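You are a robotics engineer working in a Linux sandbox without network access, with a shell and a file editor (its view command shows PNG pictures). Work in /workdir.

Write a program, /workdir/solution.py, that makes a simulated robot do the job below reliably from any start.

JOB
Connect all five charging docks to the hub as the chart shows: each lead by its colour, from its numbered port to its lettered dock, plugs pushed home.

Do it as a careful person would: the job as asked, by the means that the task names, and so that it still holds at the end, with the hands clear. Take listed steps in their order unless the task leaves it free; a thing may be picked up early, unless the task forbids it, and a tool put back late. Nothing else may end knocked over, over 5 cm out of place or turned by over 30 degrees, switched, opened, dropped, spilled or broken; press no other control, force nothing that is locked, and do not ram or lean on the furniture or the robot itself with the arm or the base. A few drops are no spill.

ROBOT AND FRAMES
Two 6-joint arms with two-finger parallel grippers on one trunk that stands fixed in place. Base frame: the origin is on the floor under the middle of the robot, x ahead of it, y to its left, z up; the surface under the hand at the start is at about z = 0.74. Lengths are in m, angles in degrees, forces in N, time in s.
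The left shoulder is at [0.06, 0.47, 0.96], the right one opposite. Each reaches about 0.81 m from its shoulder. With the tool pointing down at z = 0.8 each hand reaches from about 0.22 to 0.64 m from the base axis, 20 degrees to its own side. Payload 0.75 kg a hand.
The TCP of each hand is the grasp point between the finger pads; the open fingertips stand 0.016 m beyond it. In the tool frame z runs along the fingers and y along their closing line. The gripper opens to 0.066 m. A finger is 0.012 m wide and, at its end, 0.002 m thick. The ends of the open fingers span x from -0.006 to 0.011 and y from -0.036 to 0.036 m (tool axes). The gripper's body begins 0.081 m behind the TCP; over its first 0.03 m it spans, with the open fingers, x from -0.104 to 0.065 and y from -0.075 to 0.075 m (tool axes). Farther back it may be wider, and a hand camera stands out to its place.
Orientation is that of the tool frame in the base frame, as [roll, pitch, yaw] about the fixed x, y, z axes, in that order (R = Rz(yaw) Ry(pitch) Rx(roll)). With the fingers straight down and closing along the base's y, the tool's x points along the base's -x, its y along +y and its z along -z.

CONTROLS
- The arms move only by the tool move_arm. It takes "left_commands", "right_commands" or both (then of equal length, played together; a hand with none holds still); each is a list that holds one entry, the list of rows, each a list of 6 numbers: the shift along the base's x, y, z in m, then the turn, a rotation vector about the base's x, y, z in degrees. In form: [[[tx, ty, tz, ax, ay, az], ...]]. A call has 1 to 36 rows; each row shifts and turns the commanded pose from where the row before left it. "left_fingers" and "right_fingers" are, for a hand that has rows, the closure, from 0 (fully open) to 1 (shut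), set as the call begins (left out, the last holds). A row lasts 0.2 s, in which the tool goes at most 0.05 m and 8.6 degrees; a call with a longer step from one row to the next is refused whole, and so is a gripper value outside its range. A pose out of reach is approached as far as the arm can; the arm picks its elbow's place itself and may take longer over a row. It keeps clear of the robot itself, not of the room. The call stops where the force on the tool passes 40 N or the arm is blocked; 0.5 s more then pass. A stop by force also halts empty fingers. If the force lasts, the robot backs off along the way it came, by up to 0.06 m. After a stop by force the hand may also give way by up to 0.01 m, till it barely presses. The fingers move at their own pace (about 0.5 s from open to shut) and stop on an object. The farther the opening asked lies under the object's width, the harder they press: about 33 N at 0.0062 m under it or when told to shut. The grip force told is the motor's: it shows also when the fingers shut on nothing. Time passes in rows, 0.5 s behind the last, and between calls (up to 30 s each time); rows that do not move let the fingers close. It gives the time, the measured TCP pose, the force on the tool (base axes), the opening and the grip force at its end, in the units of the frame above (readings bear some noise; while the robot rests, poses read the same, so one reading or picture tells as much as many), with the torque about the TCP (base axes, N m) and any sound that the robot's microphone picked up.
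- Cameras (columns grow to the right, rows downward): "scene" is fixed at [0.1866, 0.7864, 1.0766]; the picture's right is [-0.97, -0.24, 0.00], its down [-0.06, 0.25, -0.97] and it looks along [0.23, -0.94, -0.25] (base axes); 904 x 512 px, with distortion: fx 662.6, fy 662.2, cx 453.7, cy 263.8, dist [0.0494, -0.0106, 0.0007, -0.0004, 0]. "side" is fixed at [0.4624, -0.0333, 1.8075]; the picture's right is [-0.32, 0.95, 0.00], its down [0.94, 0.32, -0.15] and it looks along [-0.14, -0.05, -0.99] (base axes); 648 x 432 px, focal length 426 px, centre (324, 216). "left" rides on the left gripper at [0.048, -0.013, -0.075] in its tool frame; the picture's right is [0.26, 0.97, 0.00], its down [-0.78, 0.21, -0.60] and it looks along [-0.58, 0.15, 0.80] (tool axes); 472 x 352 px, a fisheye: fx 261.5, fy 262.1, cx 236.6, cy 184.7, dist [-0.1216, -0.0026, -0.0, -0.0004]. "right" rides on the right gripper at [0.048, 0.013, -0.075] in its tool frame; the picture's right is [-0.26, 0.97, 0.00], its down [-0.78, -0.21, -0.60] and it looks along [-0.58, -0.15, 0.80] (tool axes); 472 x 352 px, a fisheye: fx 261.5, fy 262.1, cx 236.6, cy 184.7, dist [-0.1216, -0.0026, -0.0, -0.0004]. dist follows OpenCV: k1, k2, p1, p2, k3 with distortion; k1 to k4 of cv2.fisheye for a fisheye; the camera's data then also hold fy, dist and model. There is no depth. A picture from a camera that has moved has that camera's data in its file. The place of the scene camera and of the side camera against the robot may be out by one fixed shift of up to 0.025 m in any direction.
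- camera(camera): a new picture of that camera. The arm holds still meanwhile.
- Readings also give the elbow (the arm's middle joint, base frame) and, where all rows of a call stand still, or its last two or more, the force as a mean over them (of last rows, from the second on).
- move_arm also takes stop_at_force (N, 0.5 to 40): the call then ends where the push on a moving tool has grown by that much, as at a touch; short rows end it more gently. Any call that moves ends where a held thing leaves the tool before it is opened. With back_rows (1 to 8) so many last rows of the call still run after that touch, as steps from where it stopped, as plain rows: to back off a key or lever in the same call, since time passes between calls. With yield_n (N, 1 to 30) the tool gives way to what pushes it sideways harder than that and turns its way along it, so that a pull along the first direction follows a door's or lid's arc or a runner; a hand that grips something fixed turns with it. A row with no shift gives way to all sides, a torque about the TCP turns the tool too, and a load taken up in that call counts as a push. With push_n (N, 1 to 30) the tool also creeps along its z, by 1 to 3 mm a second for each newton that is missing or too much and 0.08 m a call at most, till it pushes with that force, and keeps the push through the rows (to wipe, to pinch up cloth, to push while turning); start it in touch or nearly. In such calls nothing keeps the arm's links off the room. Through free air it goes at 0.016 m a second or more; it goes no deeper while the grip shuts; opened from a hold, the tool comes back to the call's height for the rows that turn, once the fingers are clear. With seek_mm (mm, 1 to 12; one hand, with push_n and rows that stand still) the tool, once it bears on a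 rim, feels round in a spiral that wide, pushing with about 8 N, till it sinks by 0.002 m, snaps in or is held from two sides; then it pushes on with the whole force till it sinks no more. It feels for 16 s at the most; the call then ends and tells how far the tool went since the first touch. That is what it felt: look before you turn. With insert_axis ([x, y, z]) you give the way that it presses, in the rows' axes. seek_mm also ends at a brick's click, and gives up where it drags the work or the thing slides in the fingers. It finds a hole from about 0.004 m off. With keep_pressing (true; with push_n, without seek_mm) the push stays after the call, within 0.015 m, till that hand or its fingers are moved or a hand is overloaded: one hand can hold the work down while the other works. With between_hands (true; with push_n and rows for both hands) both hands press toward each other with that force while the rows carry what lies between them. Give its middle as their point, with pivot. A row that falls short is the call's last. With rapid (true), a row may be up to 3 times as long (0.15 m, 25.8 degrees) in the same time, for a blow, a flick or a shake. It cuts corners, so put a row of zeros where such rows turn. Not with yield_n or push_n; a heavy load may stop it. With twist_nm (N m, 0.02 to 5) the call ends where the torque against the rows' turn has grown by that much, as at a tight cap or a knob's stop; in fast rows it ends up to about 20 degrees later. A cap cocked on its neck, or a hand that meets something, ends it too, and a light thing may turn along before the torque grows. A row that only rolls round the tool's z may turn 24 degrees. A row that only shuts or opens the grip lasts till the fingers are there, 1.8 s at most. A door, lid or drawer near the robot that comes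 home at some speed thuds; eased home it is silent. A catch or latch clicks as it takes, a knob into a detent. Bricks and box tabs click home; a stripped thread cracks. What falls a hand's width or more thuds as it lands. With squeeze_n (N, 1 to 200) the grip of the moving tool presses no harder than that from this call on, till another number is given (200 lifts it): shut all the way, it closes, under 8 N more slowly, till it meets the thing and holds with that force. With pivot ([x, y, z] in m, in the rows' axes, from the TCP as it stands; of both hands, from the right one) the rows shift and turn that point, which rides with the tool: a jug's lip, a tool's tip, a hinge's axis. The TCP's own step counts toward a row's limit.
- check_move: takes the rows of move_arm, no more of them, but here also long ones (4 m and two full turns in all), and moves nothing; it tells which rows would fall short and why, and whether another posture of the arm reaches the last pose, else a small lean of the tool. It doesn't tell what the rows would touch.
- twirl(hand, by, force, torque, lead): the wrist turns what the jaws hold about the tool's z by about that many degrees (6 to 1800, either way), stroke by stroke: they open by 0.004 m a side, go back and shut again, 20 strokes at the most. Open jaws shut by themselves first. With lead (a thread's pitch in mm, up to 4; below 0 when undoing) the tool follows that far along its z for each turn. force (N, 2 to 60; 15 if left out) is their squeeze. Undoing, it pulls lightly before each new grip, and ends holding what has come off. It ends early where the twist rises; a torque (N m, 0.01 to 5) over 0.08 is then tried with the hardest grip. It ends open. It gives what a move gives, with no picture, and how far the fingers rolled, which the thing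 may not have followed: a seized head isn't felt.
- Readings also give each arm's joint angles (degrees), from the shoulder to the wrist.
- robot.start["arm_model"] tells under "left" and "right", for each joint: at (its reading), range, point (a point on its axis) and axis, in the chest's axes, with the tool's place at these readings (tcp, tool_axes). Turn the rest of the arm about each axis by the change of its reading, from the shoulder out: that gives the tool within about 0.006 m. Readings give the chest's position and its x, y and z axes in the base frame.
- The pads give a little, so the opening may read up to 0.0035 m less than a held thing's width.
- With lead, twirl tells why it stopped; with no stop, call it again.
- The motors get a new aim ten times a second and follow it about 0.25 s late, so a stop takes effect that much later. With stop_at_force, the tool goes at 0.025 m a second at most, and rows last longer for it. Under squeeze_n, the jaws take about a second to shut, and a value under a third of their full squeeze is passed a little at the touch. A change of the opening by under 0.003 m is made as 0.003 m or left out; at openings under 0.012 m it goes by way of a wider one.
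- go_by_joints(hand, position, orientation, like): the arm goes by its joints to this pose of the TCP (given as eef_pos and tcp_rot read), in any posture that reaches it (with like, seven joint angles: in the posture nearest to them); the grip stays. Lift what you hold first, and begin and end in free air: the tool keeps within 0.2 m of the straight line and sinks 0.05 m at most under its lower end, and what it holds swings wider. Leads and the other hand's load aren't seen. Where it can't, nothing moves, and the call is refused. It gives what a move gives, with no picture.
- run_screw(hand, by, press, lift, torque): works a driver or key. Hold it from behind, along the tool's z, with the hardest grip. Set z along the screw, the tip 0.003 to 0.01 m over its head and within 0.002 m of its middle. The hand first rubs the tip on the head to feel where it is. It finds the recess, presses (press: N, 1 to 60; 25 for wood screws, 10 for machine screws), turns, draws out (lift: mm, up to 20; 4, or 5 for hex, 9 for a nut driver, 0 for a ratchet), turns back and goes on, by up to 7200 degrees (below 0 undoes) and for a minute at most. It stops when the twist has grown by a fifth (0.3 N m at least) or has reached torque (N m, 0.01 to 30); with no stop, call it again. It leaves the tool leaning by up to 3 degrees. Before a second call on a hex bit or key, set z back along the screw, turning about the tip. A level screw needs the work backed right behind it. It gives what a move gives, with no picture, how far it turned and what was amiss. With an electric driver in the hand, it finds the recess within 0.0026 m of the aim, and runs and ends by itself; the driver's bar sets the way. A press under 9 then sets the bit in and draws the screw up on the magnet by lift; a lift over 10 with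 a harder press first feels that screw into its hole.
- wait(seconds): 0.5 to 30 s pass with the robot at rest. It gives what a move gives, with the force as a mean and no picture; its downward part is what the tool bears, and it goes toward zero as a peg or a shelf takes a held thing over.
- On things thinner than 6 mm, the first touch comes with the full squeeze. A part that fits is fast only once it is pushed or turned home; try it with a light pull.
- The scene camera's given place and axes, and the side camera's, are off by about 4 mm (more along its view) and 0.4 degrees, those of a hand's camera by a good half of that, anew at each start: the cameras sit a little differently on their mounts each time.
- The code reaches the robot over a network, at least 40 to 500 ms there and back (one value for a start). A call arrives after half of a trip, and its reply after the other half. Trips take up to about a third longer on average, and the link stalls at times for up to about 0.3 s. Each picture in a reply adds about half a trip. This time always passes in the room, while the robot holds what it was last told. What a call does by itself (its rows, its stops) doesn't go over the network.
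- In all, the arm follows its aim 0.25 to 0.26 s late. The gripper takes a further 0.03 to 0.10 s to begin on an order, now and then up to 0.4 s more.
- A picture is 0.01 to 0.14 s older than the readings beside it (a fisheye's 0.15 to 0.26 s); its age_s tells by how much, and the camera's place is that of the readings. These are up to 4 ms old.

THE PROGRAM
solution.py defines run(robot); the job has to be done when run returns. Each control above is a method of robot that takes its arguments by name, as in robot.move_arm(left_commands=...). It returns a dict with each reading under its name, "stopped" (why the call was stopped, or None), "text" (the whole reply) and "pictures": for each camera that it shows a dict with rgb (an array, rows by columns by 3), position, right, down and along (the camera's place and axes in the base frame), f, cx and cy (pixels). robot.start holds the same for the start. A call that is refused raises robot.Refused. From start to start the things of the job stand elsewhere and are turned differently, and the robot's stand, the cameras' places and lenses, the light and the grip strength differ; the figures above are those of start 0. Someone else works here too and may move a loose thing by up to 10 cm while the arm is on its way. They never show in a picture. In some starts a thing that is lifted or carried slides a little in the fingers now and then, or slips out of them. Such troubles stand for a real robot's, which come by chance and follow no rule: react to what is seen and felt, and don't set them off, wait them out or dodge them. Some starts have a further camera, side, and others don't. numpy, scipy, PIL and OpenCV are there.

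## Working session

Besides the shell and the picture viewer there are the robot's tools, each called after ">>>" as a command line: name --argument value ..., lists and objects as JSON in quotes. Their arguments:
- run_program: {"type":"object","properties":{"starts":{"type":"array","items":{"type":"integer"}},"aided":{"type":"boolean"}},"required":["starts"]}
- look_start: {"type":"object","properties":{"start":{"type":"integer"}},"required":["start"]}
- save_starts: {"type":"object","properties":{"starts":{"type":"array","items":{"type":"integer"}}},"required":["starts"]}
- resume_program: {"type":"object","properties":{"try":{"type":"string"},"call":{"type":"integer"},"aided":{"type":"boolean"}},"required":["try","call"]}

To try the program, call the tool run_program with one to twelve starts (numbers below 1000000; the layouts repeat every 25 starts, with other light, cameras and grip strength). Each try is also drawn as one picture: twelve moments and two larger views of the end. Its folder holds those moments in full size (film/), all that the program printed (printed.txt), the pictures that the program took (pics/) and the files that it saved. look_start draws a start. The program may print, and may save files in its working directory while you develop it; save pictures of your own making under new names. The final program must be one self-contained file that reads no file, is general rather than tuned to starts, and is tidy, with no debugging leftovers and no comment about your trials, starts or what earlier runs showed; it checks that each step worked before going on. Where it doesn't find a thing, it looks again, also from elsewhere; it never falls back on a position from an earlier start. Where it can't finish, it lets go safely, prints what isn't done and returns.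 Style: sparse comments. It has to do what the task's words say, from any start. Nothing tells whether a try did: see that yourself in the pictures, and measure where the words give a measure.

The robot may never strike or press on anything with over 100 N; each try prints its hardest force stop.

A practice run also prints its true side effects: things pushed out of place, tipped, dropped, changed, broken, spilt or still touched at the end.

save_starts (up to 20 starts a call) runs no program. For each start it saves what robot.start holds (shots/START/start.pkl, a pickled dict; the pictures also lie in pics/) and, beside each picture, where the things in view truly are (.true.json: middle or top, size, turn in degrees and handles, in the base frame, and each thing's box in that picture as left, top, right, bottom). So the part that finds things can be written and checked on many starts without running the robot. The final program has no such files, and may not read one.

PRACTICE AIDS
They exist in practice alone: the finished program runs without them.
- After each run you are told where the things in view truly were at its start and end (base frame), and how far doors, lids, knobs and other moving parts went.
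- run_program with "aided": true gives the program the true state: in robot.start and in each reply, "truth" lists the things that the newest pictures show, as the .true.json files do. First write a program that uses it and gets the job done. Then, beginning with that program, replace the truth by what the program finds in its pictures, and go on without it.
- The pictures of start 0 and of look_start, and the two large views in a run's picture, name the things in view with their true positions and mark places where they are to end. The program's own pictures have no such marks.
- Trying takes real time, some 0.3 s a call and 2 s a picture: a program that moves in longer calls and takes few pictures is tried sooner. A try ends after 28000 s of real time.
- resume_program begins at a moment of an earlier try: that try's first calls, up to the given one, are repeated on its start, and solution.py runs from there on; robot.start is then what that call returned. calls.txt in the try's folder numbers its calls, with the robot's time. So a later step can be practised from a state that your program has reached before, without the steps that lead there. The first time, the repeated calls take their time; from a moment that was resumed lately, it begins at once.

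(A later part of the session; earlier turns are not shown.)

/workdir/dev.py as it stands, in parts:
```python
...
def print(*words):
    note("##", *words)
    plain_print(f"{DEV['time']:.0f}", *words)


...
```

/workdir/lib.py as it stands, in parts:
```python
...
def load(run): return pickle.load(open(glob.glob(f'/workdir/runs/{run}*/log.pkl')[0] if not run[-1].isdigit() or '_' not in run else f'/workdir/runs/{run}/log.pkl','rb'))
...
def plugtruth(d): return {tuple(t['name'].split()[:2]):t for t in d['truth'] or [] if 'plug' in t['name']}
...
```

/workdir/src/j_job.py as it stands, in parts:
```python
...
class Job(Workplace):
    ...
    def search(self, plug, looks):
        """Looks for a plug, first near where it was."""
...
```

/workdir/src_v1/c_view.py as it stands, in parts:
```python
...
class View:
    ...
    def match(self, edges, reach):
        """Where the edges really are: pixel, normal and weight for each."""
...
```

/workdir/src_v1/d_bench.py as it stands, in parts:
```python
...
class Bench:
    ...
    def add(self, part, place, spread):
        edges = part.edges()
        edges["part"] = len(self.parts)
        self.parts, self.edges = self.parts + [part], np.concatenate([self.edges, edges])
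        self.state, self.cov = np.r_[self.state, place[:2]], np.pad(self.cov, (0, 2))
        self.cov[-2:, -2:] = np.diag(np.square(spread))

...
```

```bash
cd /workdir; cat src/i_order.py src/j_job.py
```

```text
# ---------------------------------------------------------------- the order of moves

def hull(*groups):
    return cv2.convexHull(np.float32(np.concatenate(groups) / MM))


def outside(region, place):
    """How far a place lies outside a convex region."""
    return -cv2.pointPolygonTest(region, (place[0] / MM, place[1] / MM), True) * MM


def behind(pose, distance):
    return pose[:2, 3] - distance * pose[:2, 0]


def tail(pose, length):
    return hull([pose[:2, 3], behind(pose, length)])


class Planner:
    """Chooses moves, each an errand and a pose on the table to lay its plug in, or None for the plug's socket.

    Leads with short ways come first, and flat plugs before round ones. Plugs that a lead would sweep or cover are set
    aside beforehand. Leads with long ways are walked, plug by plug, along the lane behind the finished ones.
    """
    LENGTH, TAIL, LEASH, LANE = 0.42, 0.06, 0.265, 0.205

    def __init__(self, work):
        self.work, self.lane = work, work.bench.front() - self.LANE
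        self.leads = sorted(zip(work.plugs[::2], work.plugs[1::2]), key=lambda lead: sum(abs(self.way(plug)) for plug in lead))
        middle = tool_pose((self.lane, 0, TABLE), 0, PITCHES[0])
        self.reach = {arm: Chain.REACH + arm.chain.stretch(middle) - arm.chain.stretch(work.bench.reading_for(arm, middle))
                      for arm in work.arms}

    def way(self, plug):
        return self.work.socket(plug)[1] - self.work.pose_of(plug)[1, 3]

    def footprint(self, first, second):
        """The corners of the area that a lead takes up with its plugs in these poses."""
        depth = 0.19 * np.sqrt(max(0.1, 1 - (np.linalg.norm(first[:2, 3] - second[:2, 3]) / self.LENGTH) ** 2))
        return np.array([behind(pose, back) for pose in (first, second) for back in (-0.015, depth)])

    def area(self, plug):
        return self.footprint(self.work.pose_of(plug), self.work.pose_of(plug.partner))

    def claim(self, lead):
        """All that a lead will pass over until it is connected."""
        final = self.footprint(*map(self.work.seated, lead))
        walked = not any(plug.home for plug in lead) and min(abs(self.way(plug)) for plug in lead) > 0.18
        return hull(self.area(lead[0]), final, final - (0.12 * walked, 0))

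    def pull(self, plug, pose):
        """How far the other end of its lead is dragged when a plug is brought to a pose."""
        return np.linalg.norm(behind(pose, self.TAIL) - behind(self.work.pose_of(plug.partner), self.TAIL)) - self.LEASH

    def spare(self, errands, spot):
        """Roughly how much reach the best of the errands has left on a spot."""
        tools = {errand.pitch: tool_pose(spot[:3, 3] + 0.012 * Z, heading(spot), errand.pitch) for errand in errands}
        return max([self.reach[errand.arm] - errand.arm.chain.stretch(tools[errand.pitch]) for errand in errands] + [-1])

    def readiness(self, plug, spot):
        """From 0 to 1, how surely the plug can go straight from a spot to its socket, even if it swings a little."""
        errands = [errand for errand in self.work.inserters(plug) if self.spare([errand], spot) > 0]
        swung = [spot @ frame(turn=rot(swing * DEG * Z)) for swing in (-10, 10)]
        return np.mean([next((1 for errand in errands if errand.ease_at(pose) > 0.25), 0) for pose in swung])

    def spots(self, plug, xs):
        """Poses on the table, turned the way that the cable lets a plug lie there, each with what speaks against it."""
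        work, ys, partner = self.work, self.work.bench.places()[:, 1], self.work.pose_of(plug.partner)
        others = [other for other in work.plugs if other is not plug and not other.home]
        arches = [hull(self.area(flat)) for flat, _ in self.leads if flat.home and flat.partner.home]
        litter = blur(sum(layer for colour, layer in work.cables.items() if colour != plug.colour), 11)
        for x in xs:
            for y in np.arange(max(ys.min() - 0.22, -0.56), min(ys.max() + 0.24, 0.56), 0.01):
                away = (x, y) - partner[:2, 3]
                chord = np.arctan2(away[1], away[0])
                bend = min(2.6 * np.sqrt(max(0, 1 - np.linalg.norm(away) / self.LENGTH)), abs(chord))
                yaw = np.sign(chord) * min(abs(chord) - bend, 60 * DEG)
                spot = plug.shape.lying(x, y, yaw)
                cost = 4 * max(0, self.pull(plug, spot)) + 0.4 * sample(litter, Plan.cells(spot[:3, 3]))
                cost += sum(4 * max(0, 0.06 - np.linalg.norm(work.pose_of(other)[:2, 3] - (x, y))) for other in others)
                cost += 4 * max(0, 0.03 - outside(tail(spot, 0.1), partner[:2, 3]), 0.03 - outside(tail(partner, 0.1), (x, y)))
                cost += sum(3 * max(0, 0.025 - outside(arch, (x, y))) for arch in arches)
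                yield cost, spot
                if abs(yaw) > 15 * DEG:
                    yield cost + 0.015, plug.shape.lying(x, y, yaw - np.sign(yaw) * 15 * DEG)

    def overtakes(self, plug, spot, berth=0.0):
        partner = self.work.pose_of(plug.partner)[1, 3]
        return not plug.partner.home and (spot[1, 3] - partner) * np.sign(self.work.pose_of(plug)[1, 3] - partner) < berth

    def best_move(self, plug, rated, worth):
        """The move to the best of the rated spots that an arm can bring the plug to; readiness counts by worth."""
        takers, best, move = self.work.takers(plug), np.inf, None
        rated = [(cost, spot) for cost, spot in sorted(rated, key=lambda pair: pair[0]) if self.spare(takers, spot) > 0.012]
        for cost, spot in rated[:60]:
            if cost - worth < best:
                cost -= worth * self.readiness(plug, spot)
                errand = cost < best and easiest(takers, lambda errand: errand.ease_at(spot))
                if errand:
                    best, move = cost, (errand, spot)
        return move

    def insertion(self, plug):
        errand = easiest(self.work.takers(plug), Errand.ease_in)
        return errand and (errand, None)

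    def walk(self, plug, berth=0.06):
        """A move along the lane that brings a plug nearer to its socket or within reach of the arm that serves it."""
        goal = self.work.socket(plug)[1]
        move = self.best_move(plug, [(cost + abs(spot[1, 3] - goal) + 0.5 * abs(spot[0, 3] - self.lane), spot)
                                     for cost, spot in self.spots(plug, (self.lane, self.lane - 0.025))
                                     if not self.overtakes(plug, spot, berth)], 0.1)
        if move and (abs(move[1][1, 3] - goal) < abs(self.way(plug)) - 0.04
                     or not self.insertion(plug) and self.readiness(plug, move[1]) == 1):
            return move

    def advance(self, plug):
        insertion, partner = self.insertion(plug), plug.partner
        follows = not partner.home and self.way(partner) * self.way(plug) > 0 and abs(self.way(partner)) > 0.15
        if insertion and not (follows and self.pull(plug, self.work.seated(plug)) > 0.025):
            return insertion
        for walker in [partner, plug] if insertion else [plug] + [partner] * bool(follows):
            move = self.walk(walker)
            if move:
                return move
        if not insertion and not partner.home and self.pull(partner, self.work.seated(partner)) < 0.025:
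            insertion = self.insertion(partner)
        return insertion or self.walk(plug, -1)

    def lies_under(self, plug, other):
        return self.work.layers[plug.colour] < self.work.layers[other.colour]

    def in_the_way(self, plug, spot):
        """The loose plugs that a move would sweep or cover, the outermost first."""
        work, target = self.work, self.work.seated(plug) if spot is None else spot
        after = self.footprint(target, work.pose_of(plug.partner))
        found = [other for other in work.plugs if other.seen and other.colour != plug.colour and outside(
            hull(after) if self.lies_under(other, plug) else hull(after, self.area(plug)), other.seen.place) < 0.022]
        if plug.partner.seen and spot is None and outside(tail(target, 0.14), plug.partner.seen.place) < 0.03:
            found.append(plug.partner)
        return sorted(found, key=lambda other: -abs(other.seen.place[1] - after[:, 1].mean()))

    def set_aside(self, plug, busy):
        """A move that takes a plug out of the way of the leads before it, or first a plug that lies on its lead."""
        work, here = self.work, plug.seen.place
        others = [other for other in work.plugs if other.seen and other.colour != plug.colour]
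        rank = {colour: rank for rank, colour in enumerate(lead[0].colour for lead in self.leads)}
        for other in sorted(others, key=lambda other: -abs(other.seen.place[1] - here[1])):
            if (rank[other.colour] > rank[plug.colour] and self.lies_under(plug, other) and other.asides < 3
                    and outside(hull(self.area(plug)), other.seen.place) < 0.015):
                return self.set_aside(other, busy)
        claims = [self.claim(lead) for lead in self.leads[:rank[plug.colour]] if not all(end.home for end in lead)]
        if plug.colour == busy.colour:
            claims.append(tail(work.seated(busy), 0.14))
        tops = [hull(self.area(other)) for other in others if other.kind == "flat" and self.lies_under(plug, other)]
        rated = []
        for cost, spot in self.spots(plug, self.lane + np.array([-0.04, -0.02, 0, 0.04, 0.08, 0.12])):
            place, covered = spot[:2, 3], hull(self.footprint(spot, work.pose_of(plug.partner)))
            cost += np.linalg.norm(place - here[:2]) + 0.12 * self.overtakes(plug, spot) + 0.03 * abs(heading(spot))
            cost += sum(6 * max(0, 0.04 - outside(claim, place)) for claim in claims)
            cost += 0.06 * sum(outside(top, place) < 0.01 for top in tops)
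            cost += 0.04 * sum(outside(covered, other.seen.place) < 0.015 for other in others)
            rated.append((cost, spot))
        move = self.best_move(plug, rated, 0.04)
        if move and np.linalg.norm(move[1][:2, 3] - here[:2]) > 0.015:
            move[0].plug.asides += 1
            return move

    def next_plug(self):
        return next((plug for lead in self.leads for plug in lead if not plug.home), None)

    def next_move(self, plug):
        move = self.advance(plug)
        for other in self.in_the_way(move[0].plug, move[1]) if move else []:
            aside = other.asides < 3 and self.set_aside(other, plug)
            if aside:
                return aside
        return move


# ---------------------------------------------------------------- the job

class Job(Workplace):
    PATIENCE = 8

    def __init__(self, robot):
        super().__init__(robot)
        self.layers, self.known_inserters, self.known_takers = dict.fromkeys(TINTS, 0), {}, {}

    def errands(self, plug):
        return [Errand(self, arm, plug, pitch) for pitch in PITCHES for arm in self.arms]

    def inserters(self, plug):
        if plug not in self.known_inserters:
            self.known_inserters[plug] = [errand for errand in self.errands(plug) if errand.ease_in() > 0.1]
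        return self.known_inserters[plug]

    def takers(self, plug):
        if plug not in self.known_takers:
            errands = self.errands(plug) if plug.seen else []
            for errand in errands:
                errand.ease = errand.ease_at(plug.seen.pose)
            self.known_takers[plug] = [errand for errand in errands if errand.ease > 0.1]
        return self.known_takers[plug]

    def scan_from(self, x, y, z, pitch):
        arm = max(self.arms, key=lambda arm: arm.sign * y + 0.02 * (arm not in self.parked))
        pose = tool_pose((x, y, z), 0, pitch)
        return self.scan(arm, pose, Arm.OPEN) if self.leeway(arm, pose) > -0.1 else None

    def search(self, plug, looks):
        """Looks for a plug, first near where it was."""
        ys, near = self.bench.places()[:, 1], self.pose_of(plug)[:2, 3]
        stations = [(x, y, z) for x, z in ((0.33, 0.9), (0.26, 0.88), (0.4, 0.87))
                    for y in np.arange(ys.min() - 0.15 + 0.03 * (plug.failures % 3), ys.max() + 0.2, 0.09)]
        stations.sort(key=lambda station: np.hypot(station[0] + 0.05 - near[0], station[1] - near[1]))
        for station in stations[:looks]:
            if not (plug.seen and plug.seen.score > 0.66):
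                self.scan_from(*station, (15 if abs(station[1]) < 0.2 else 5) * DEG)

    def examine_crossings(self, planner):
        """Looks which lead lies on top wherever a plug lies within another lead."""
        above = []
        for first, second in itertools.combinations([lead[0] for lead in planner.leads], 2):
            inside = [end for lead, other in ((first, second), (second, first)) for end in (lead, lead.partner)
                      if outside(hull(planner.area(other)), self.pose_of(end)[:2, 3]) < 0.022]
            evidence = 0
            for x, aside in ((0.25, 0), (0.3, 0.04), (0.25, -0.04)):
                if inside and abs(evidence) < 8:
                    plan = self.scan_from(x, np.mean([behind(self.pose_of(end), 0.1)[1] for end in inside]) + aside, 0.86, 5 * DEG)
                    evidence += plan.bridges(first.colour, second.colour) - plan.bridges(second.colour, first.colour) if plan else 0
            if inside:
                note("crossing", first.colour, second.colour, evidence)  # dev
                above.append((first.colour, second.colour) if evidence > 0 else (second.colour, first.colour))
        for upper, lower in above * len(above):
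            self.layers[upper] = max(self.layers[upper], self.layers[lower] + 1)

    def handle(self, errand, spot):
        """Carries a plug to its socket, or to the pose spot on the table."""
        plug = errand.plug
        note(plug, plug.label, errand.arm.side, round(errand.pitch / DEG), "from", plug.seen.place * 1000, round(heading(plug.seen.pose) / DEG), "via", None if spot is None else (spot[:2, 3] * 1000, round(heading(spot) / DEG)))  # dev
        try:
            errand.take()
            self.cables[plug.colour][:], self.sharpness[:] = 0, 2.2
            if spot is not None:
                self.layers[plug.colour] = max(self.layers.values()) + 1
            if spot is None:
                errand.insert()
            else:
                errand.lay(spot)
        except Moved:
            raise
        except Trouble:
            self.recover(errand)
            raise

    def recover(self, errand):
        """Lays a plug that is still in the hand back where it was, or else lifts the empty hand clear."""
        arm, tool = errand.arm, self.bench.true(errand.arm)
        if errand.grasp is not None and errand.origin is not None and errand.holds():
            self.move(arm, shifted(tool, min(0, self.bench.front() - 0.05 - tool[0, 3]) * X), step=0.012, free=False)
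            return errand.lay(errand.origin)
        if errand.origin is not None and not errand.plug.home:
            errand.plug.last = errand.shape.lying(*tool[:2, 3], facing(tool))
        errand.let_go(Errand.TIGHT_MARGIN)
        self.scan(arm)

    def verify(self, plug):
        """Looks closely whether a plug is home, and presses it in if it stands out."""
        errand = easiest(self.errands(plug), Errand.ease_in)
        tool, colouring = grasp_pose(plug.shape, self.seated(plug), errand.pitch), 0
        for back, aside in ((0.02, 0), (0.035, 0.025), (0.01, -0.02)):
            view = self.scan(errand.arm, shifted(backed(tool, back, 0.05), aside * errand.arm.sign * Y), 0.04).view
            gap, colouring = self.gap(view, plug), colouring + self.colouring(view, plug) / 3
            if gap is not None and gap < 2.2 * MM:
                break
        plug.doubted = False
        if gap is None and colouring < 0.5:
            plug.home, plug.last = False, self.seated(plug, -0.04)
            raise Trouble(f"{plug} has come out")
        if gap is not None and gap > 2.2 * MM:
            plug.failures += 1
            try:
                errand.push_home(gap)
            except Trouble:
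                self.recover(errand)
                raise

    def step(self, planner, plug):
        """Makes the next move toward connecting a plug."""
        for other in self.plugs:
            if not other.home and not other.seen and (other is plug or other.failures < 2):
                self.search(other, 40 if other is plug else 5)
                other.failures += not other.seen
        self.known_takers = {}
        move = planner.next_move(plug)
        if not move:
            plug.seen = None
            raise Trouble(f"{plug} cannot be taken up")
        self.handle(*move)
        overhead()  # dev

    def connect(self):
        for plug in self.plugs:
            self.search(plug, 6)
        planner, checked = Planner(self), False
        self.examine_crossings(planner)
        for _ in range(90):
            doubted = [plug for plug in self.plugs if plug.home and plug.doubted and plug.failures < self.PATIENCE]
            plug = min(doubted, key=lambda plug: self.socket(plug)[1]) if doubted else planner.next_plug()
            if checked if plug is None else plug.failures >= self.PATIENCE:
                return
            if overtime(): return  # dev
            try:
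                if doubted:
                    self.verify(plug)
                elif plug:
                    checked = False
                    self.step(planner, plug)
                else:
                    checked = True
                    for plug in self.plugs:
                        plug.doubted = True
            except Trouble as trouble:
                print(trouble)
                plug.failures += 0.25 if isinstance(trouble, Moved) else 1


def run(robot):
    job = Job(robot)
    try:
        job.survey()
        job.connect()
    except Trouble as trouble:
        print(trouble)
    for arm in job.arms:
        try:
            job.park(arm)
        except Trouble as trouble:
            print(trouble)
    for plug in job.plugs:
        if not plug.home or plug.doubted:
            print(f"not done: {plug} is not home")
```

```bash
cd /workdir; cat lg.sh; cat ins2.py; ls runs | tail -20; python3 ins2.py 015 r | head -60
```

```text
for r in "$@"; do echo == $r; grep -E "^the |^##|STOP|\[over" runs/$r/notes.txt | sed -E "s/the (\w)\w+ lead's (\w)\w+ plug/\1\2/; s/array//; s/[][()]//g; s/\.( |,|$)/\1/g; s/ +/ /g; s/ via None//; s/ 74[56] / /; s/ from//; s/ right / R/; s/ left / L/; s/stopped in row.*limit at//; s/ the readings are.*measured one//" | awk '/^ over/{printf " @%s",$2;next}/^ STOP/{printf " STOP%s",$2;next}{printf "\n%s",substr($0,1,100)}' | uniq ; echo; done
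import re,sys,glob
rows=[]
for f in sorted(glob.glob(f'runs/{sys.argv[1]}*/notes.txt')):
    cur=None
    for l in open(f):
        m=re.match(r"the (\w+) lead's (\w+) plug (\w) (\w+) (\d+) from",l)
        if m: cur=dict(run=f.split('start')[1].split('/')[0],kind=m[2][0],name=m[1][:1]+m[3]+m[4][:1],pitch=int(m[5]),A=[]); rows.append(cur)
        n=[float(x) for x in re.findall(r'-?\d+\.?\d*',l)]
        if l.startswith('   aim'): cur['A'].append([])
        elif l.startswith('    push') and cur['A']: cur['A'][-1].append(n[:7]+['SNAP' in l])
for r in sorted([r for r in rows if r['A'] and r['kind'] in sys.argv[2]],key=lambda r:(r['kind'],r['pitch'],r['name'])):
    P=r['A'][0]; ok=any(p[-1] for a in r['A'] for p in a)
    print(f"{r['run']:>2} {r['name']}{r['pitch']:<2} n={len(r['A'])}{'' if ok else 'F'} y{P[0][2]:+.1f} z{P[0][3]:+.1f} x",' '.join(f'{p[1]:.1f}' for p in P)+'*'*P[-1][-1],' dz',' '.join(f'{p[3]-P[0][3]:.1f}' for p in P[1:]),' dy %.1f'%(P[-1][2]-P[0][2]))
if len(sys.argv)>3:
    import numpy as np, collections
    G=collections.defaultdict(list)
    for r in rows:
        for a in r['A'][:1]:
            if len(a)>3: G[r['kind']+r['name'][1:]+str(r['pitch'])].append([p[4:7] for p in a[:3]])
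    np.set_printoptions(precision=0,suppress=True)
    for k in sorted(G): print(k,len(G[k]),*np.mean(G[k],0))
011_start20
011_start3
011_start7
011_start9
012_start12
012_start3
013_start12
013_start3
014_start0
014_start10
014_start2
014_start3
015_start0
015_start10
015_start12
015_start2
015_start24
015_start3
015_start5
015_start9
12 bBl8  n=10F y-0.8 z+1.1 x -0.1 0.2 0.4  dz -0.2 -0.2  dy -0.1
 2 gDr8  n=10F y+0.6 z+0.2 x -0.5 -0.3  dz 0.2  dy 0.0
 2 gDr8  n=1 y+0.4 z-0.2 x 0.2 1.6 2.8 6.3 7.7*  dz 0.0 0.0 1.6 1.7  dy 0.2
24 gDr8  n=1F y+0.5 z+0.5 x -0.7 0.6 1.7 4.7 5.6 6.3 9.8 11.9  dz 0.3 0.5 2.2 2.5 3.0 5.2 6.3  dy -0.5
 3 gDr8  n=1 y+0.4 z+0.2 x -1.2 -0.9 1.5 6.3*  dz 0.0 0.7 3.0  dy -0.1
12 rAl8  n=10F y-0.5 z+0.5 x -1.5 -0.3 1.4 1.6 2.0 2.2 2.4 3.1 3.3  dz -0.1 1.2 1.5 1.8 2.0 2.4 3.0 3.1  dy -0.4
 2 rAl8  n=10F y-0.3 z+0.1 x -0.7 0.9 1.8 2.7 3.0 3.5 4.5 10.5 11.8  dz 0.5 1.2 1.9 2.2 2.4 3.1 6.9 7.8  dy -0.9
 2 rAl8  n=1 y-0.1 z-0.1 x -0.6 1.4 2.8 4.6 7.4*  dz 0.4 0.2 1.1 1.9  dy -0.7
 2 wEr8  n=10F y-0.0 z+0.5 x -0.7 0.3 1.9 2.4 2.7 3.4 4.5 12.2  dz 0.1 1.6 2.7 2.9 3.5 4.3 9.9  dy 0.2
 9 wEr8  n=1 y+0.5 z+0.1 x -1.9 0.2 1.7 2.3 6.3*  dz 0.7 0.6 0.6 2.7  dy -0.3
12 rAl15 n=3 y-0.0 z-1.0 x -0.9 -0.6  dz 0.3  dy -0.3
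24 rAl15 n=1 y+0.1 z-1.6 x -0.9 -0.5 0.1 0.7 7.0*  dz 0.2 0.2 0.3 3.0  dy 0.6
 5 rAl15 n=1 y+0.0 z+1.0 x -1.6 -0.6 0.9 2.0 4.3 6.1*  dz -0.3 -0.2 0.7 1.4 2.0  dy -0.5
 0 wEr15 n=10F y-0.0 z+0.1 x -0.9 -0.2 0.7 1.9 2.2 2.5 2.8 2.9 3.1  dz 0.0 0.9 1.6 2.0 2.1 2.6 2.6 2.6  dy -0.1
 0 wEr15 n=10F y-0.0 z-0.2 x -1.9 -0.6 -0.4 1.8 2.3 2.4 2.6 3.1 3.2  dz 0.5 0.7 1.8 2.8 3.0 3.0 2.9 2.9  dy 0.0
 0 wEr15 n=1 y-0.0 z-0.1 x -0.0 0.6 1.4 2.4 4.7 6.5*  dz 0.0 0.1 0.9 2.2 3.1  dy 0.3
10 wEr15 n=3 y+0.2 z-0.6 x -0.2 0.1  dz 0.0  dy 0.2
 2 wEr15 n=8F y+0.7 z-2.4 x -3.2 -3.1  dz -0.1  dy 0.1
 2 wEr15 n=1 y+0.2 z-1.3 x -2.4 -1.8 0.9 3.1 6.9*  dz 0.1 1.2 3.0 3.9  dy 0.4
24 wEr15 n=1 y+0.4 z-1.6 x -2.7 -0.7 1.2 6.9*  dz 0.8 2.0 5.5  dy -0.1
 3 wEr15 n=1 y+0.4 z+0.1 x -1.2 -0.4 1.0 2.5 6.6*  dz 0.1 0.7 1.9 3.1  dy 0.2
 5 wEr15 n=1 y+0.3 z+0.9 x -1.0 -0.4 1.3 4.8 6.4*  dz 0.0 0.6 2.1 2.5  dy 0.1
 9 yCr15 n=1 y+0.1 z+0.2 x -1.0 -0.0 1.7 2.7 6.7*  dz 0.0 0.0 0.1 1.1  dy -0.5
24 bBl22 n=1 y+0.1 z-0.1 x -1.5 -0.7 2.1 6.6*  dz 0.0 0.3 2.0  dy 1.0
 3 bBl22 n=1 y-0.1 z-0.1 x -0.5 1.0 2.7 7.3*  dz -0.2 -0.4 1.3  dy -0.6
 5 bBl22 n=1 y+0.3 z-0.8 x -1.8 -1.2 -0.2 2.2 6.9*  dz 0.0 -0.1 -0.1 1.5  dy -0.8
10 gDr22 n=1 y+0.4 z+0.2 x -1.2 0.5 1.9 6.0*  dz 0.1 -0.3 0.3  dy -0.3
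12 gDr22 n=1 y+0.7 z+0.7 x -2.3 -0.1 1.4 5.4*  dz -0.3 -0.1 0.1  dy -0.6
 5 gDr22 n=2F y+10.0 z-1.9 x -7.8 -7.7  dz 0.1  dy -0.1
 5 gDr22 n=10F y+10.8 z-8.4 x -9.7 -9.2 -8.5 -9.0 -9.1 -9.1 -9.1 -9.3 -9.3  dz 0.5 1.1 0.7 0.3 -0.4 -0.8 -1.4 -1.9  dy -1.8
 5 gDr22 n=10F y+9.5 z-9.1 x -8.5 -8.0 -7.3 -8.2 -8.2 -7.7 -7.9 -7.9 -7.9  dz 0.4 0.9 0.2 -0.1 0.0 -0.2 -0.4 -0.5  dy -0.4
 9 gDr22 n=1 y+0.1 z-0.2 x -0.1 0.8 2.9 7.5*  dz 0.1 -0.2 0.8  dy -0.2
 0 rAl22 n=1 y-0.2 z-0.6 x -1.8 -0.2 2.1 6.6*  dz 0.0 -0.2 0.3  dy 0.1
10 rAl22 n=1 y-0.3 z-0.2 x -0.7 0.1 0.9 5.4*  dz 0.1 0.0 1.7  dy -0.3
 3 rAl22 n=1 y-0.5 z-0.8 x -1.4 -0.5 0.8 2.8 7.0*  dz 0.2 0.5 0.4 2.1  dy -0.9
 9 rAl22 n=1 y-0.3 z-0.5 x -3.1 -1.6 -0.1 1.3 5.8*  dz 0.2 0.5 0.5 1.1  dy 0.0
12 wEr22 n=1 y+0.3 z-0.2 x -2.2 -1.5 -1.2 1.6 5.6*  dz 0.1 0.1 1.1 3.0  dy -0.6
 0 yCr22 n=1 y+0.2 z+0.3 x -0.5 0.8 1.3 6.5*  dz 0.0 -0.4 0.7  dy 0.0
10 yCr22 n=1 y-0.2 z+0.3 x -1.5 0.3 2.1 3.0 6.9*  dz 0.5 0.7 0.6 1.0  dy -0.4
12 yCr22 n=1 y+0.1 z-0.5 x -1.6 -0.5 1.1 2.1 6.2*  dz 0.2 -0.2 -0.1 0.8  dy -0.7
 2 yCr22 n=1 y-0.0 z+0.2 x -1.4 -0.7 1.2 2.6 4.4 6.6*  dz 0.0 0.3 1.2 1.6 2.3  dy 0.0
24 yCr22 n=1 y+0.4 z+0.4 x -1.7 -1.0 1.1 5.9*  dz -0.2 0.0 1.6  dy -0.4
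 3 yCr22 n=1 y+0.5 z+0.6 x -0.3 1.6 6.6*  dz 0.0 0.0  dy 0.1
 5 yCr22 n=1 y+0.4 z+0.3 x -0.9 0.7 2.2 6.3*  dz 0.1 0.0 1.3  dy -0.1
 9 bBl28 n=1 y+0.2 z+0.6 x 4.9 6.7 8.3 11.8*  dz 0.3 0.0 -0.1  dy -0.2
 5 gDr34 n=6F y+14.0 z-7.4 x -10.8 -10.8  dz 0.1  dy 0.0
 5 gDr34 n=3F y+12.4 z-6.6 x -12.7 -12.6  dz 0.3  dy 0.0
```

```bash
cd /workdir; cat p1.py; cat ov.py; cat l1.py; cat lib.py
```

```text
exec(open('/workdir/lib.py').read())
import json
def paint(job,p):
    job.cables[p.colour][:]=0
    a,b=job.pose_of(p),job.pose_of(p.partner); t=np.linspace(0,1,40)[:,None]
    for k in np.arange(0.02,0.4,0.005):
        P=[behind(a,.023),behind(a,k),behind(b,k),behind(b,.023)]; c=(1-t)**3*P[0]+3*t*(1-t)**2*P[1]+3*t*t*(1-t)*P[2]+t**3*P[3]
        if np.linalg.norm(np.diff(c,axis=0),axis=1).sum()>0.375: break
    cv2.polylines(job.cables[p.colour],[Plan.cells(c).astype(np.int32)],False,1,4)
    for q in (a,b): cv2.fillConvexPoly(job.cables[p.colour],cv2.convexHull(Plan.cells(transform(q,p.shape.grip)).astype(np.int32)),1)
def put(job,p,pose):
    if pose is None: p.home,p.seen=True,None
    else: p.seen=Sighting(p.colour,p.kind,pose,0.9,4); p.last=pose
def fake(s):
    rb=Rb(); rb.start=pickle.load(open(f'/workdir/shots/{s}/start.pkl','rb')); job=Job(rb); o=OFF.get(s%25,0)
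    job.bench.add(Hub,np.array([0.525,-0.005+o]),(1e-3,1e-3))
    for y in (0.25,0.16,-0.175,-0.265,-0.355): job.bench.add(Dock,np.array([0.525,y+o]),(1e-3,1e-3))
    T={}
    for f in glob.glob(f'/workdir/shots/{s}/pics/*.true.json'):
        for t in json.load(open(f))['things']:
            if 'plug' in t['name']: T[tuple(t['name'].split()[:2])]=t
    chart=dict(yellow=(0,3),red=(1,1),green=(2,4),blue=(3,2),white=(4,5))
    for p in job.plugs:
        p.part,p.offset=(0,Hub.SOCKETS[chart[p.colour][0]]) if p.kind=='flat' else (chart[p.colour][1],Dock.SOCKETS[0])
    for p in job.plugs:
        t=T.get((p.colour,p.kind))
        if t is None:
            u=T.get((p.colour,p.partner.kind)) or dict(centre=[0.42,o+dict(green=.25,red=.07,yellow=0,white=-.2,blue=-.33)[p.colour]+(0.045 if p.kind=='round' else -0.045),0],yaw=-90)
            t=dict(centre=np.add(u['centre'],(0,0.09 if p.kind=='flat' else -0.09,0)),yaw=u['yaw'])
        put(job,p,p.shape.lying(*t['centre'][:2],(t['yaw']+90)*DEG))
    for p in job.plugs[::2]: paint(job,p)
    job.layers=dict(red=4,blue=3,yellow=2,green=1,white=0)
    return job
def pic(job,txt):
    im=np.full((450,1240,3),90,np.uint8)
    for c,bgr in (('white',(255,255,255)),('green',(0,200,0)),('yellow',(0,220,255)),('blue',(255,100,0)),('red',(0,0,255))): im[job.cables[c]>0.5]=bgr
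    im=np.ascontiguousarray(cv2.resize(im[:390,80:1160][::-1,::-1],None,fx=1/3.2,fy=1/3.2,interpolation=cv2.INTER_AREA)); cv2.putText(im,txt,(2,118),0,0.4,(0,255,255),1); im[:2]=0; im[:,:2]=0; return im
if __name__=='__main__':
  ims=[]
  for s in map(int,sys.argv[1:]):
    job=fake(s); t=time.time(); P=Planner(job); out=[]; ims.append(pic(job,str(s)))
    while P.next_plug() and len(out)<30:
        job.known_takers={}; m=P.next_move(P.next_plug())
        if not m: out.append(f'STUCK {P.next_plug()}'); break
        e,spot=m; p=e.plug; put(job,p,spot); paint(job,p)
        if spot is not None: job.layers[p.colour]=max(job.layers.values())+1
        out.append(p.colour[0]+p.kind[0]+(f'({spot[0,3]*100:.0f},{spot[1,3]*100:.0f},{heading(spot)/DEG:.0f})' if spot is not None else f'={e.arm.side[0].upper()}{e.pitch/DEG:.0f}')); ims.append(pic(job,out[-1]))
    print(s,'o',OFF.get(s,0),len(out),f'{time.time()-t:.0f}s',' '.join(out),flush=True)
  show(ims[:44],4)
exec(open('/workdir/lib.py').read())
ims=[]
for a in sys.argv[2:]:
    run,idx=a.split(':'); D=load(run); O=D['over']
    for i in (range(len(O)) if idx=='all' else [int(i) for i in idx.split(',')]):
        pic=D['start']['pictures']['side']; P=np.moveaxis(np.mgrid[0.60:0.14:-0.0018,0.56:-0.56:-0.0018,0.745:0.746][...,0],0,-1)-pic['position']
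        u=(P@pic['right'])/(P@pic['along'])*pic['f']+pic['cx']; v=(P@pic['down'])/(P@pic['along'])*pic['f']+pic['cy']
        im=cv2.remap(np.ascontiguousarray(O[i][...,::-1]),np.float32(u),np.float32(v),cv2.INTER_CUBIC); cv2.putText(im,f'{run[4:]}:{i}',(4,250),0,0.5,(0,255,255),2); im[:2]=0; im[:,:2]=0; ims.append(im)
show(ims,int(sys.argv[1]))
import re,sys,glob
import numpy as np
for f in sorted(glob.glob(f'/workdir/runs/{sys.argv[1]}*/printed.txt')+glob.glob(f'/workdir/runs/{sys.argv[1]}*/notes.txt')):
    last={}; out=[]
    for l in open(f):
        m=re.match(r"the (\w+) lead's (\w+) plug (\w+) (\w+) (\d+) from \[(.*?)\] (-?\d+) via (.*)",l)
        if m:
            k=m[1][0]+m[2][0]; pos=np.array(m[6].split(),float)
            if k in last: out.append(f"{k} laid {last.pop(k)} -> {pos[0]:.0f},{pos[1]:.0f},{m[7]}")
            if m[8]!='None': last[k]=','.join(re.findall(r'-?\d+\.?\d*',m[8]))
    print(f); print('\n'.join(out[:14]))
import pickle,time,sys,glob,re
for f in sorted(glob.glob('/workdir/src/[a-z]_*.py')): exec(compile(open(f).read(),f,'exec'))
np.set_printoptions(precision=1,suppress=True,linewidth=200)
def note(*a): pass
def keep(*a): pass
def mark(*a): pass
class Rb: pass
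OFF={0:-.05,1:-.05,16:-.05,23:-.05,9:-.1,10:.05,20:.05,12:.1,18:.1}
def load(run): return pickle.load(open(glob.glob(f'/workdir/runs/{run}*/log.pkl')[0] if not run[-1].isdigit() or '_' not in run else f'/workdir/runs/{run}/log.pkl','rb'))
def getview(d):
    v=View(d['pic'],d['mount']); v.free[v.cover(fingers(np.eye(4),d['width']),3)]=0; v.pose=d['pose']; v.tracked=d['tracked']; v.q=d['q']; return v
def draw(d,k=1.0,crop=None,txt='',marks=True):
    v=getview(d); im=cv2.resize(v.rgb[...,::-1],None,fx=k,fy=k,interpolation=cv2.INTER_CUBIC); im=(np.clip(im/255,0,1)**0.75*255).astype(np.uint8)
    for c,kind,pose in d['marks']*marks:
        for u in v.project(np.vstack([contour(v,SHAPES[kind],pose)[0],transform(pose,SHAPES[kind].tip)])): cv2.circle(im,((u+0.5)*k-0.5).round().astype(int),0 if k<2 else 1,(255,0,255),-1)
    if crop: im=im[int(crop[1]*k):int(crop[3]*k),int(crop[0]*k):int(crop[2]*k)]
    im=np.ascontiguousarray(im[::-1,::-1]); cv2.putText(im,str(txt),(4,16),0,0.55,(0,255,255),2); return im
def show(ims,n=3,name='b'):
    ims=list(ims); ims+= [ims[0]*0]*(-len(ims)%n)
    cv2.imwrite(f'/workdir/v/{name}.png',np.vstack([np.hstack(ims[k:k+n]) for k in range(0,len(ims),n)]))
def plugtruth(d): return {tuple(t['name'].split()[:2]):t for t in d['truth'] or [] if 'plug' in t['name']}
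def getplan(d):
    v=getview(d); pl=d['places']; st=[b+p for part,p in zip([Hub]+[Dock]*5,pl) for b in part.BODIES]; return Plan(v,pl[:,0].min(),st)
```

```bash
cd /workdir; python3 ov.py 2 015_start3:0,4,8,12,16,20 015_start2:0,8,16,20 ; bash lg.sh 015_start3 015_start2
```

```text
== 015_start3

wf 5 R22 448 -170 20 @0
bf 4 R28 480 -333 -31 via 370.3, -410 , 42
## another lead lies by bf
bf 4 R28 478 -335 -29 via 370.3, -410 , 42 @1
wr E R15 476 -252 17 @2
rf 2 L22 396 110 -16 via 410.3, 180 , 0
## another lead lies by rf
rf 2 L22 392 109 -16 via 410.3, 170 , 0 @3
rr A L28 366 24 -19 via 290.3, -70 , -28 @4
yf 1 L28 482 109 -13 @5
yr C L46 475 20 -7 via 330.3, -170 , -51 @6
yr C R22 335 -171 -68 @7
rf 2 L34 413 170 0 @8
rr A L22 291 -71 -49 @9
br B R34 431 -409 -33 via 330.3, -190 , 0
## another lead lies by br
bf 4 R0 369 -410 37 via 330.3, -200 , 14 @10
br B R34 421 -415 43 via 330.3, -270 , 0
## another lead lies by br
br B R0 421 -412 -12 via 330.3, -270 , 0 @11
bf 4 R8 331 -199 16 via 330.3, -40 , 0 @12
br B R0 330 -271 7 via 330.3, -100 , 0 @13
bf 4 R34 330 -39 16
## another lead lies by bf
bf 4 R34 331 -38 15 @14
br B R40 330 -97 11 via 330.3, 160 , 45 @15
## br cannot be taken up
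br B L22 342 121 87
## another lead lies by br
br B L22 341 121 91 @16
gf 3 L15 489 378 -7 via 330.3, 350 , 41 @17
gr D L15 478 292 -7 via 305.3, 20 , -26 @18
gf 3 L40 329 351 43 @19
gr D R8 308 21 -45
## gr does not show close by
gr D R8 303 -5 -80 @20
## calls 517 time 859.9 cpu 73.5

== 015_start2

rr A L15 406 36 -19 via 366.4, 110 , -34 @0
yf 1 R28 450 -12 9 via 326.4, 60 , 25 @1
yf 1 L28 329 65 43 @2
yr C R22 460 -100 5 @3
wf 5 R22 447 -206 3 @4
bf 4 R0 436 -338 23 via 406.4, -400 , 26 @5
wr E R8 460 -294 8
## wr does not go into its socket
wr E R15 461 -296 -36 STOP357 STOP358 STOP359
## wr does not show between the fingers
wr E R15 459 -291 -32 @6
rf 2 L28 434 121 -20 @7
gr D L0 389 199 -8 via 306.4, 270 , -38 @8
rr A L8 384 86 83 STOP540 STOP541
## rr does not go into its socket
rr A L8 384 93 84 @9
gr D L0 305 269 -36 via 326.4, 20 , -19 @10
gf 3 L40 401 288 -5 @11
gr D R15 328 19 -37
## gr does not show close by
gr D R8 324 -10 -61
## gr does not go into its socket
gr D R8 322 -12 -65 @12
bf 4 R0 406 -399 24 via 326.4, -190 , 19 @13
bf 4 R8 327 -189 51 via 326.4, -200 , 17 @14
bf 4 R8 328 -200 47 via 326.4, -200 , 17 @15
bf 4 R8 330 -199 47 via 326.4, -200 , 17 @16
bf 4 R8 328 -200 47 via 326.4, -200 , 17 @17
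bf 4 R8 328 -200 47 via 326.4, -200 , 17 @18
bf 4 R8 329 -200 47 via 326.4, -200 , 17 @19
bf 4 R8 328 -199 47 via 326.4, -200 , 17 @20
## not done: bf is not home
## not done: br is not home
## calls 968 time 1158.5 cpu 80.7
```

View /workdir/v/b.png

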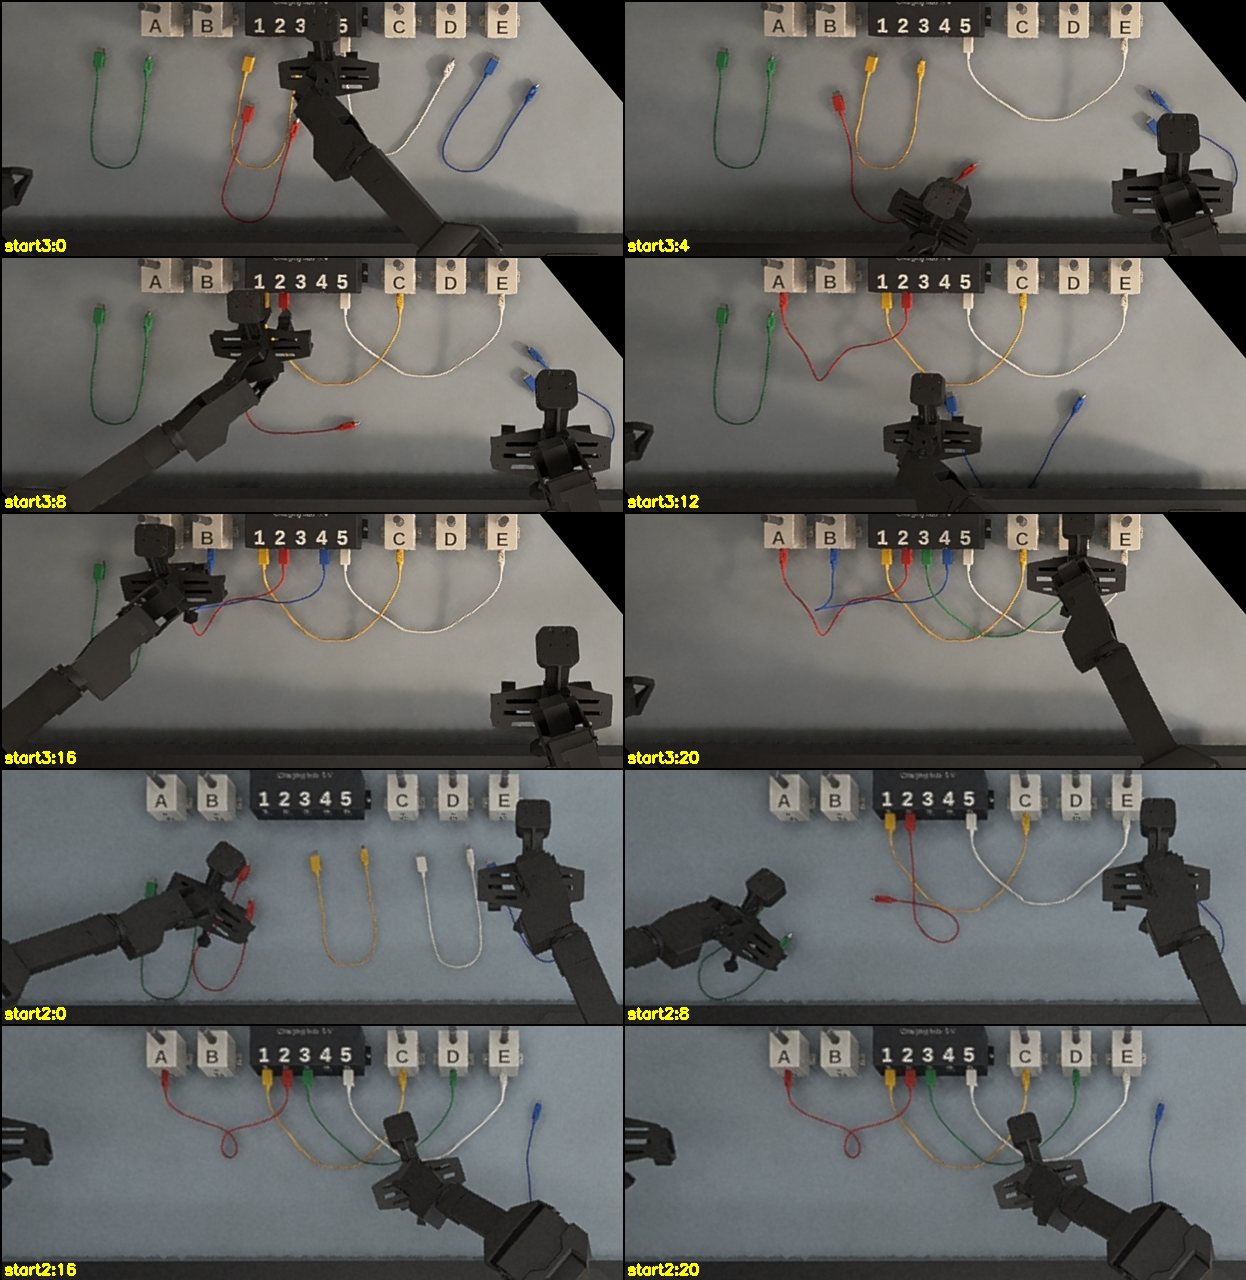

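```bash
cd /workdir; cat > l2.py <<'EOF'
exec(open('/workdir/lib.py').read())
from scipy.special import ellipe, ellipk
th=np.radians(np.arange(1,131)); m=np.sin(th/2)**2; ratio=2*ellipe(m)/ellipk(m)-1
def theta(d,L): return np.interp(d/L,ratio[::-1],th[::-1])
for f in sorted(glob.glob(f'/workdir/runs/{sys.argv[1]}*/notes.txt')):
    run=f.split('/')[-2]; D=load(run); L=open(f).read().splitlines(); T={}; pend=None; seen=set()
    for l in L:
        m=re.search(r'\[view (\d+)',l)
        if m: T.update(plugtruth(D['views'][int(m[1])]))
        m=re.match(r"the (\w+) lead's (\w+) plug (\w+) (\w+) (\d+) from \[(.*?)\] (-?\d+) via (.*)",l)
        if m: pend=(m[1],m[2],[float(x) for x in re.findall(r'-?\d+\.?\d*',m[8])]) if m[8]!='None' else None
        if '[over' in l and pend:
            c,k,s=pend; a=T.get((c,k)); b=T.get((c,'flat' if k=='round' else 'round')); pend=None
            if not a or not b or (c,k,*s) in seen: continue
            seen.add((c,k,*s)); pa,pb=np.array(a['centre'][:2]),np.array(b['centre'][:2]); d=np.linalg.norm(pa-pb); ch=np.degrees(np.arctan2(*(pa-pb)[::-1]))
            w=lambda x:(x+180)%360-180
            nat=np.sign(ch)*(abs(ch)-np.degrees(theta(d,0.42)))
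            print(f"{run[9:]:>2} {c[0]}{k[0]} at {s[0]:.0f},{s[1]:.0f} laid {s[2]:.0f} got {w(a['yaw']+90):.0f} nat {nat:.0f} | d {d*1000:.0f} ch {ch:.0f} ph {w(b['yaw']+90):.0f} {'home' if b['centre'][2]>0.76 else ''}")
EOF
python3 l2.py 015
```

```text
 0 rr at 396,60 laid 0 got -2 nat 16 | d 69 ch -101 ph -19 
 0 wf at 296,-220 laid 22 got 21 nat 40 | d 95 ch 150 ph 20 
 0 bf at 296,-380 laid 21 got 21 nat 41 | d 99 ch 152 ph 20 
 0 gr at 436,250 laid 0 got 13 nat 81 | d 64 ch -37 ph 4 
 0 rf at 316,-30 laid -50 got -104 nat -64 | d 287 ch -131 ph 0 home
 0 rf at 316,-10 laid -33 got -90 nat -65 | d 282 ch -133 ph 0 home
 0 rf at 316,-20 laid -34 got -85 nat -65 | d 288 ch -131 ph 0 home
10 rr at 441,138 laid 0 got 10 nat 92 | d 55 ch -27 ph -5 
10 wf at 301,-112 laid 12 got 15 nat 32 | d 120 ch 138 ph 13 
10 bf at 441,-351 laid 3 got -2 nat 26 | d 56 ch 145 ph 7 
10 gr at 441,330 laid 0 got 38 nat 93 | d 75 ch -22 ph 25 
10 gr at 296,-180 laid -58 got -43 nat -74 | d 310 ch -134 ph 0 home
10 bf at 321,-130 laid 29 got 61 nat 57 | d 294 ch 122 ph -20 
10 bf at 321,-80 laid 51 got 68 nat 65 | d 335 ch 118 ph -28 
10 bf at 321,-110 laid 29 got 63 nat 59 | d 306 ch 120 ph -28 
10 bf at 321,-90 laid 30 got 66 nat 60 | d 321 ch 117 ph -32 
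10 bf at 321,-100 laid 28 got 63 nat 58 | d 311 ch 118 ph -30 
10 bf at 321,-60 laid 35 got 68 nat 63 | d 336 ch 115 ph -39 
10 bf at 321,-60 laid 35 got 64 nat 60 | d 329 ch 115 ph -36 
10 bf at 321,-60 laid 35 got 60 nat 58 | d 322 ch 114 ph -33 
10 bf at 321,-60 laid 35 got 61 nat 56 | d 317 ch 114 ph -32 
12 bf at 364,-301 laid 0 got -2 nat 16 | d 62 ch 134 ph 3 
12 rr at 304,191 laid -21 got -17 nat -39 | d 79 ch -154 ph -16 
12 yr at 324,-79 laid -51 got -80 nat -66 | d 307 ch -127 ph 0 home
12 gr at 404,391 laid -1 got 0 nat -21 | d 71 ch -137 ph -19 
12 gr at 324,201 laid -30 got -52 nat -47 | d 268 ch -119 ph 9 
12 gr at 324,-159 laid -52 got -82 nat -68 | d 315 ch -127 ph 0 home
12 bf at 324,-69 laid 6 got 43 nat 36 | d 277 ch 105 ph -33 
12 br at 324,-139 laid 0 got 9 nat 26 | d 71 ch -90 ph 17 
12 bf at 324,51 laid 0 got 6 nat 1 | d 193 ch 91 ph -18 
12 br at 299,181 laid 54 got 94 nat 71 | d 243 ch 150 ph 0 home
 2 rr at 366,110 laid -34 got -9 nat -52 | d 68 ch -168 ph -22 
 2 yf at 326,60 laid 25 got 43 nat 43 | d 211 ch 129 ph 5 
 2 bf at 406,-400 laid 26 got 24 nat 45 | d 70 ch 162 ph 29 
 2 gr at 306,270 laid -38 got -37 nat -56 | d 97 ch -167 ph -32 
 2 gr at 326,20 laid -19 got -39 nat -35 | d 275 ch -105 ph 23 
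 2 bf at 326,-190 laid 19 got 51 nat 49 | d 265 ch 121 ph -15 
 2 bf at 326,-200 laid 17 got 49 nat 47 | d 256 ch 122 ph -15 
24 rr at 273,70 laid -35 got -34 nat -54 | d 134 ch -157 ph -16 
24 wf at 293,-170 laid 29 got 30 nat 47 | d 151 ch 146 ph 8 
24 bf at 313,-60 laid 26 got 49 nat 44 | d 266 ch 116 ph -12 
24 br at 313,-370 laid -14 got -29 nat -25 | d 299 ch -89 ph 57 
24 gf at 433,290 laid 0 got 5 nat -6 | d 136 ch 96 ph 5 
24 gr at 293,270 laid -51 got -51 nat -68 | d 139 ch -169 ph -36 
24 br at 313,-130 laid 0 got 14 nat 39 | d 58 ch -80 ph 17 
24 br at 313,160 laid 47 got 78 nat 61 | d 250 ch 138 ph 0 home
24 gr at 313,0 laid -38 got -39 nat -50 | d 309 ch -111 ph 40 
 3 bf at 370,-410 laid 42 got 38 nat 54 | d 52 ch 173 ph 43 
 3 rf at 410,170 laid 0 got 0 nat -26 | d 155 ch 72 ph -19 
 3 rr at 290,-70 laid -28 got -50 nat -45 | d 267 ch -117 ph 15 
 3 yr at 330,-170 laid -51 got -67 nat -66 | d 305 ch -127 ph 0 home
 3 bf at 330,-200 laid 14 got 33 nat 32 | d 230 ch 113 ph -12 
 3 br at 330,-270 laid 0 got 8 nat 26 | d 72 ch -90 ph 16 
 3 bf at 330,-40 laid 0 got 12 nat 10 | d 233 ch 90 ph -30 
 3 br at 330,-100 laid 0 got 12 nat 29 | d 60 ch -89 ph 16 
 3 br at 330,160 laid 45 got 79 nat 61 | d 248 ch 138 ph 0 home
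 3 gf at 330,350 laid 41 got 43 nat 58 | d 156 ch 156 ph 24 
 3 gr at 305,20 laid -26 got -47 nat -41 | d 334 ch -94 ph 52 
 5 yf at 321,70 laid 24 got 37 nat 43 | d 204 ch 130 ph 15 
 5 rr at 441,110 laid 0 got 16 nat 86 | d 45 ch -35 ph 9 
 5 bf at 281,-300 laid 42 got 7 nat -37 | d 51 ch -157 ph -16 
 5 wf at 321,-200 laid 42 got 5 nat 57 | d 119 ch 163 ph 7 
 5 gr at 441,290 laid -11 got -11 nat -34 | d 85 ch -147 ph -27 
 5 br at 321,160 laid 47 got 49 nat 62 | d 267 ch 134 ph 0 home
 5 gr at 321,120 laid -47 got -67 nat -63 | d 283 ch -131 ph 1 
 5 gf at 321,190 laid 0 got -8 nat -29 | d 65 ch 88 ph -14 
 5 gr at 296,-180 laid -55 got 158 nat -66 | d 253 ch -142 ph 2 home
 9 rf at 399,10 laid 0 got -1 nat 9 | d 169 ch 104 ph -21 
 9 rr at 279,-30 laid -37 got -25 nat -57 | d 112 ch -164 ph 6 
 9 wf at 299,-260 laid 29 got 29 nat 47 | d 139 ch 149 ph 17 
 9 bf at 319,-470 laid 48 got 48 nat 69 | d 126 ch 174 ph 41 
 9 rr at 319,120 laid 46 got 70 nat 61 | d 251 ch 137 ph 0 home
 9 gf at 439,190 laid 0 got 29 nat 4 | d 120 ch 109 ph 44 
 9 gr at 319,180 laid -51 got -7 nat 49 | d 64 ch 166 ph 2 
 9 gr at 319,-120 laid -44 got -88 nat -38 | d 289 ch -104 ph 31 
 9 gf at 294,-60 laid 0 got -6 nat -10 | d 60 ch 108 ph -36 
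 9 bf at 319,-260 laid 25 got 46 nat 42 | d 252 ch 118 ph -9 
 9 br at 319,-330 laid 0 got 9 nat 28 | d 72 ch -88 ph 16 
 9 br at 319,60 laid 47 got 125 nat 64 | d 281 ch 133 ph 0 home
```

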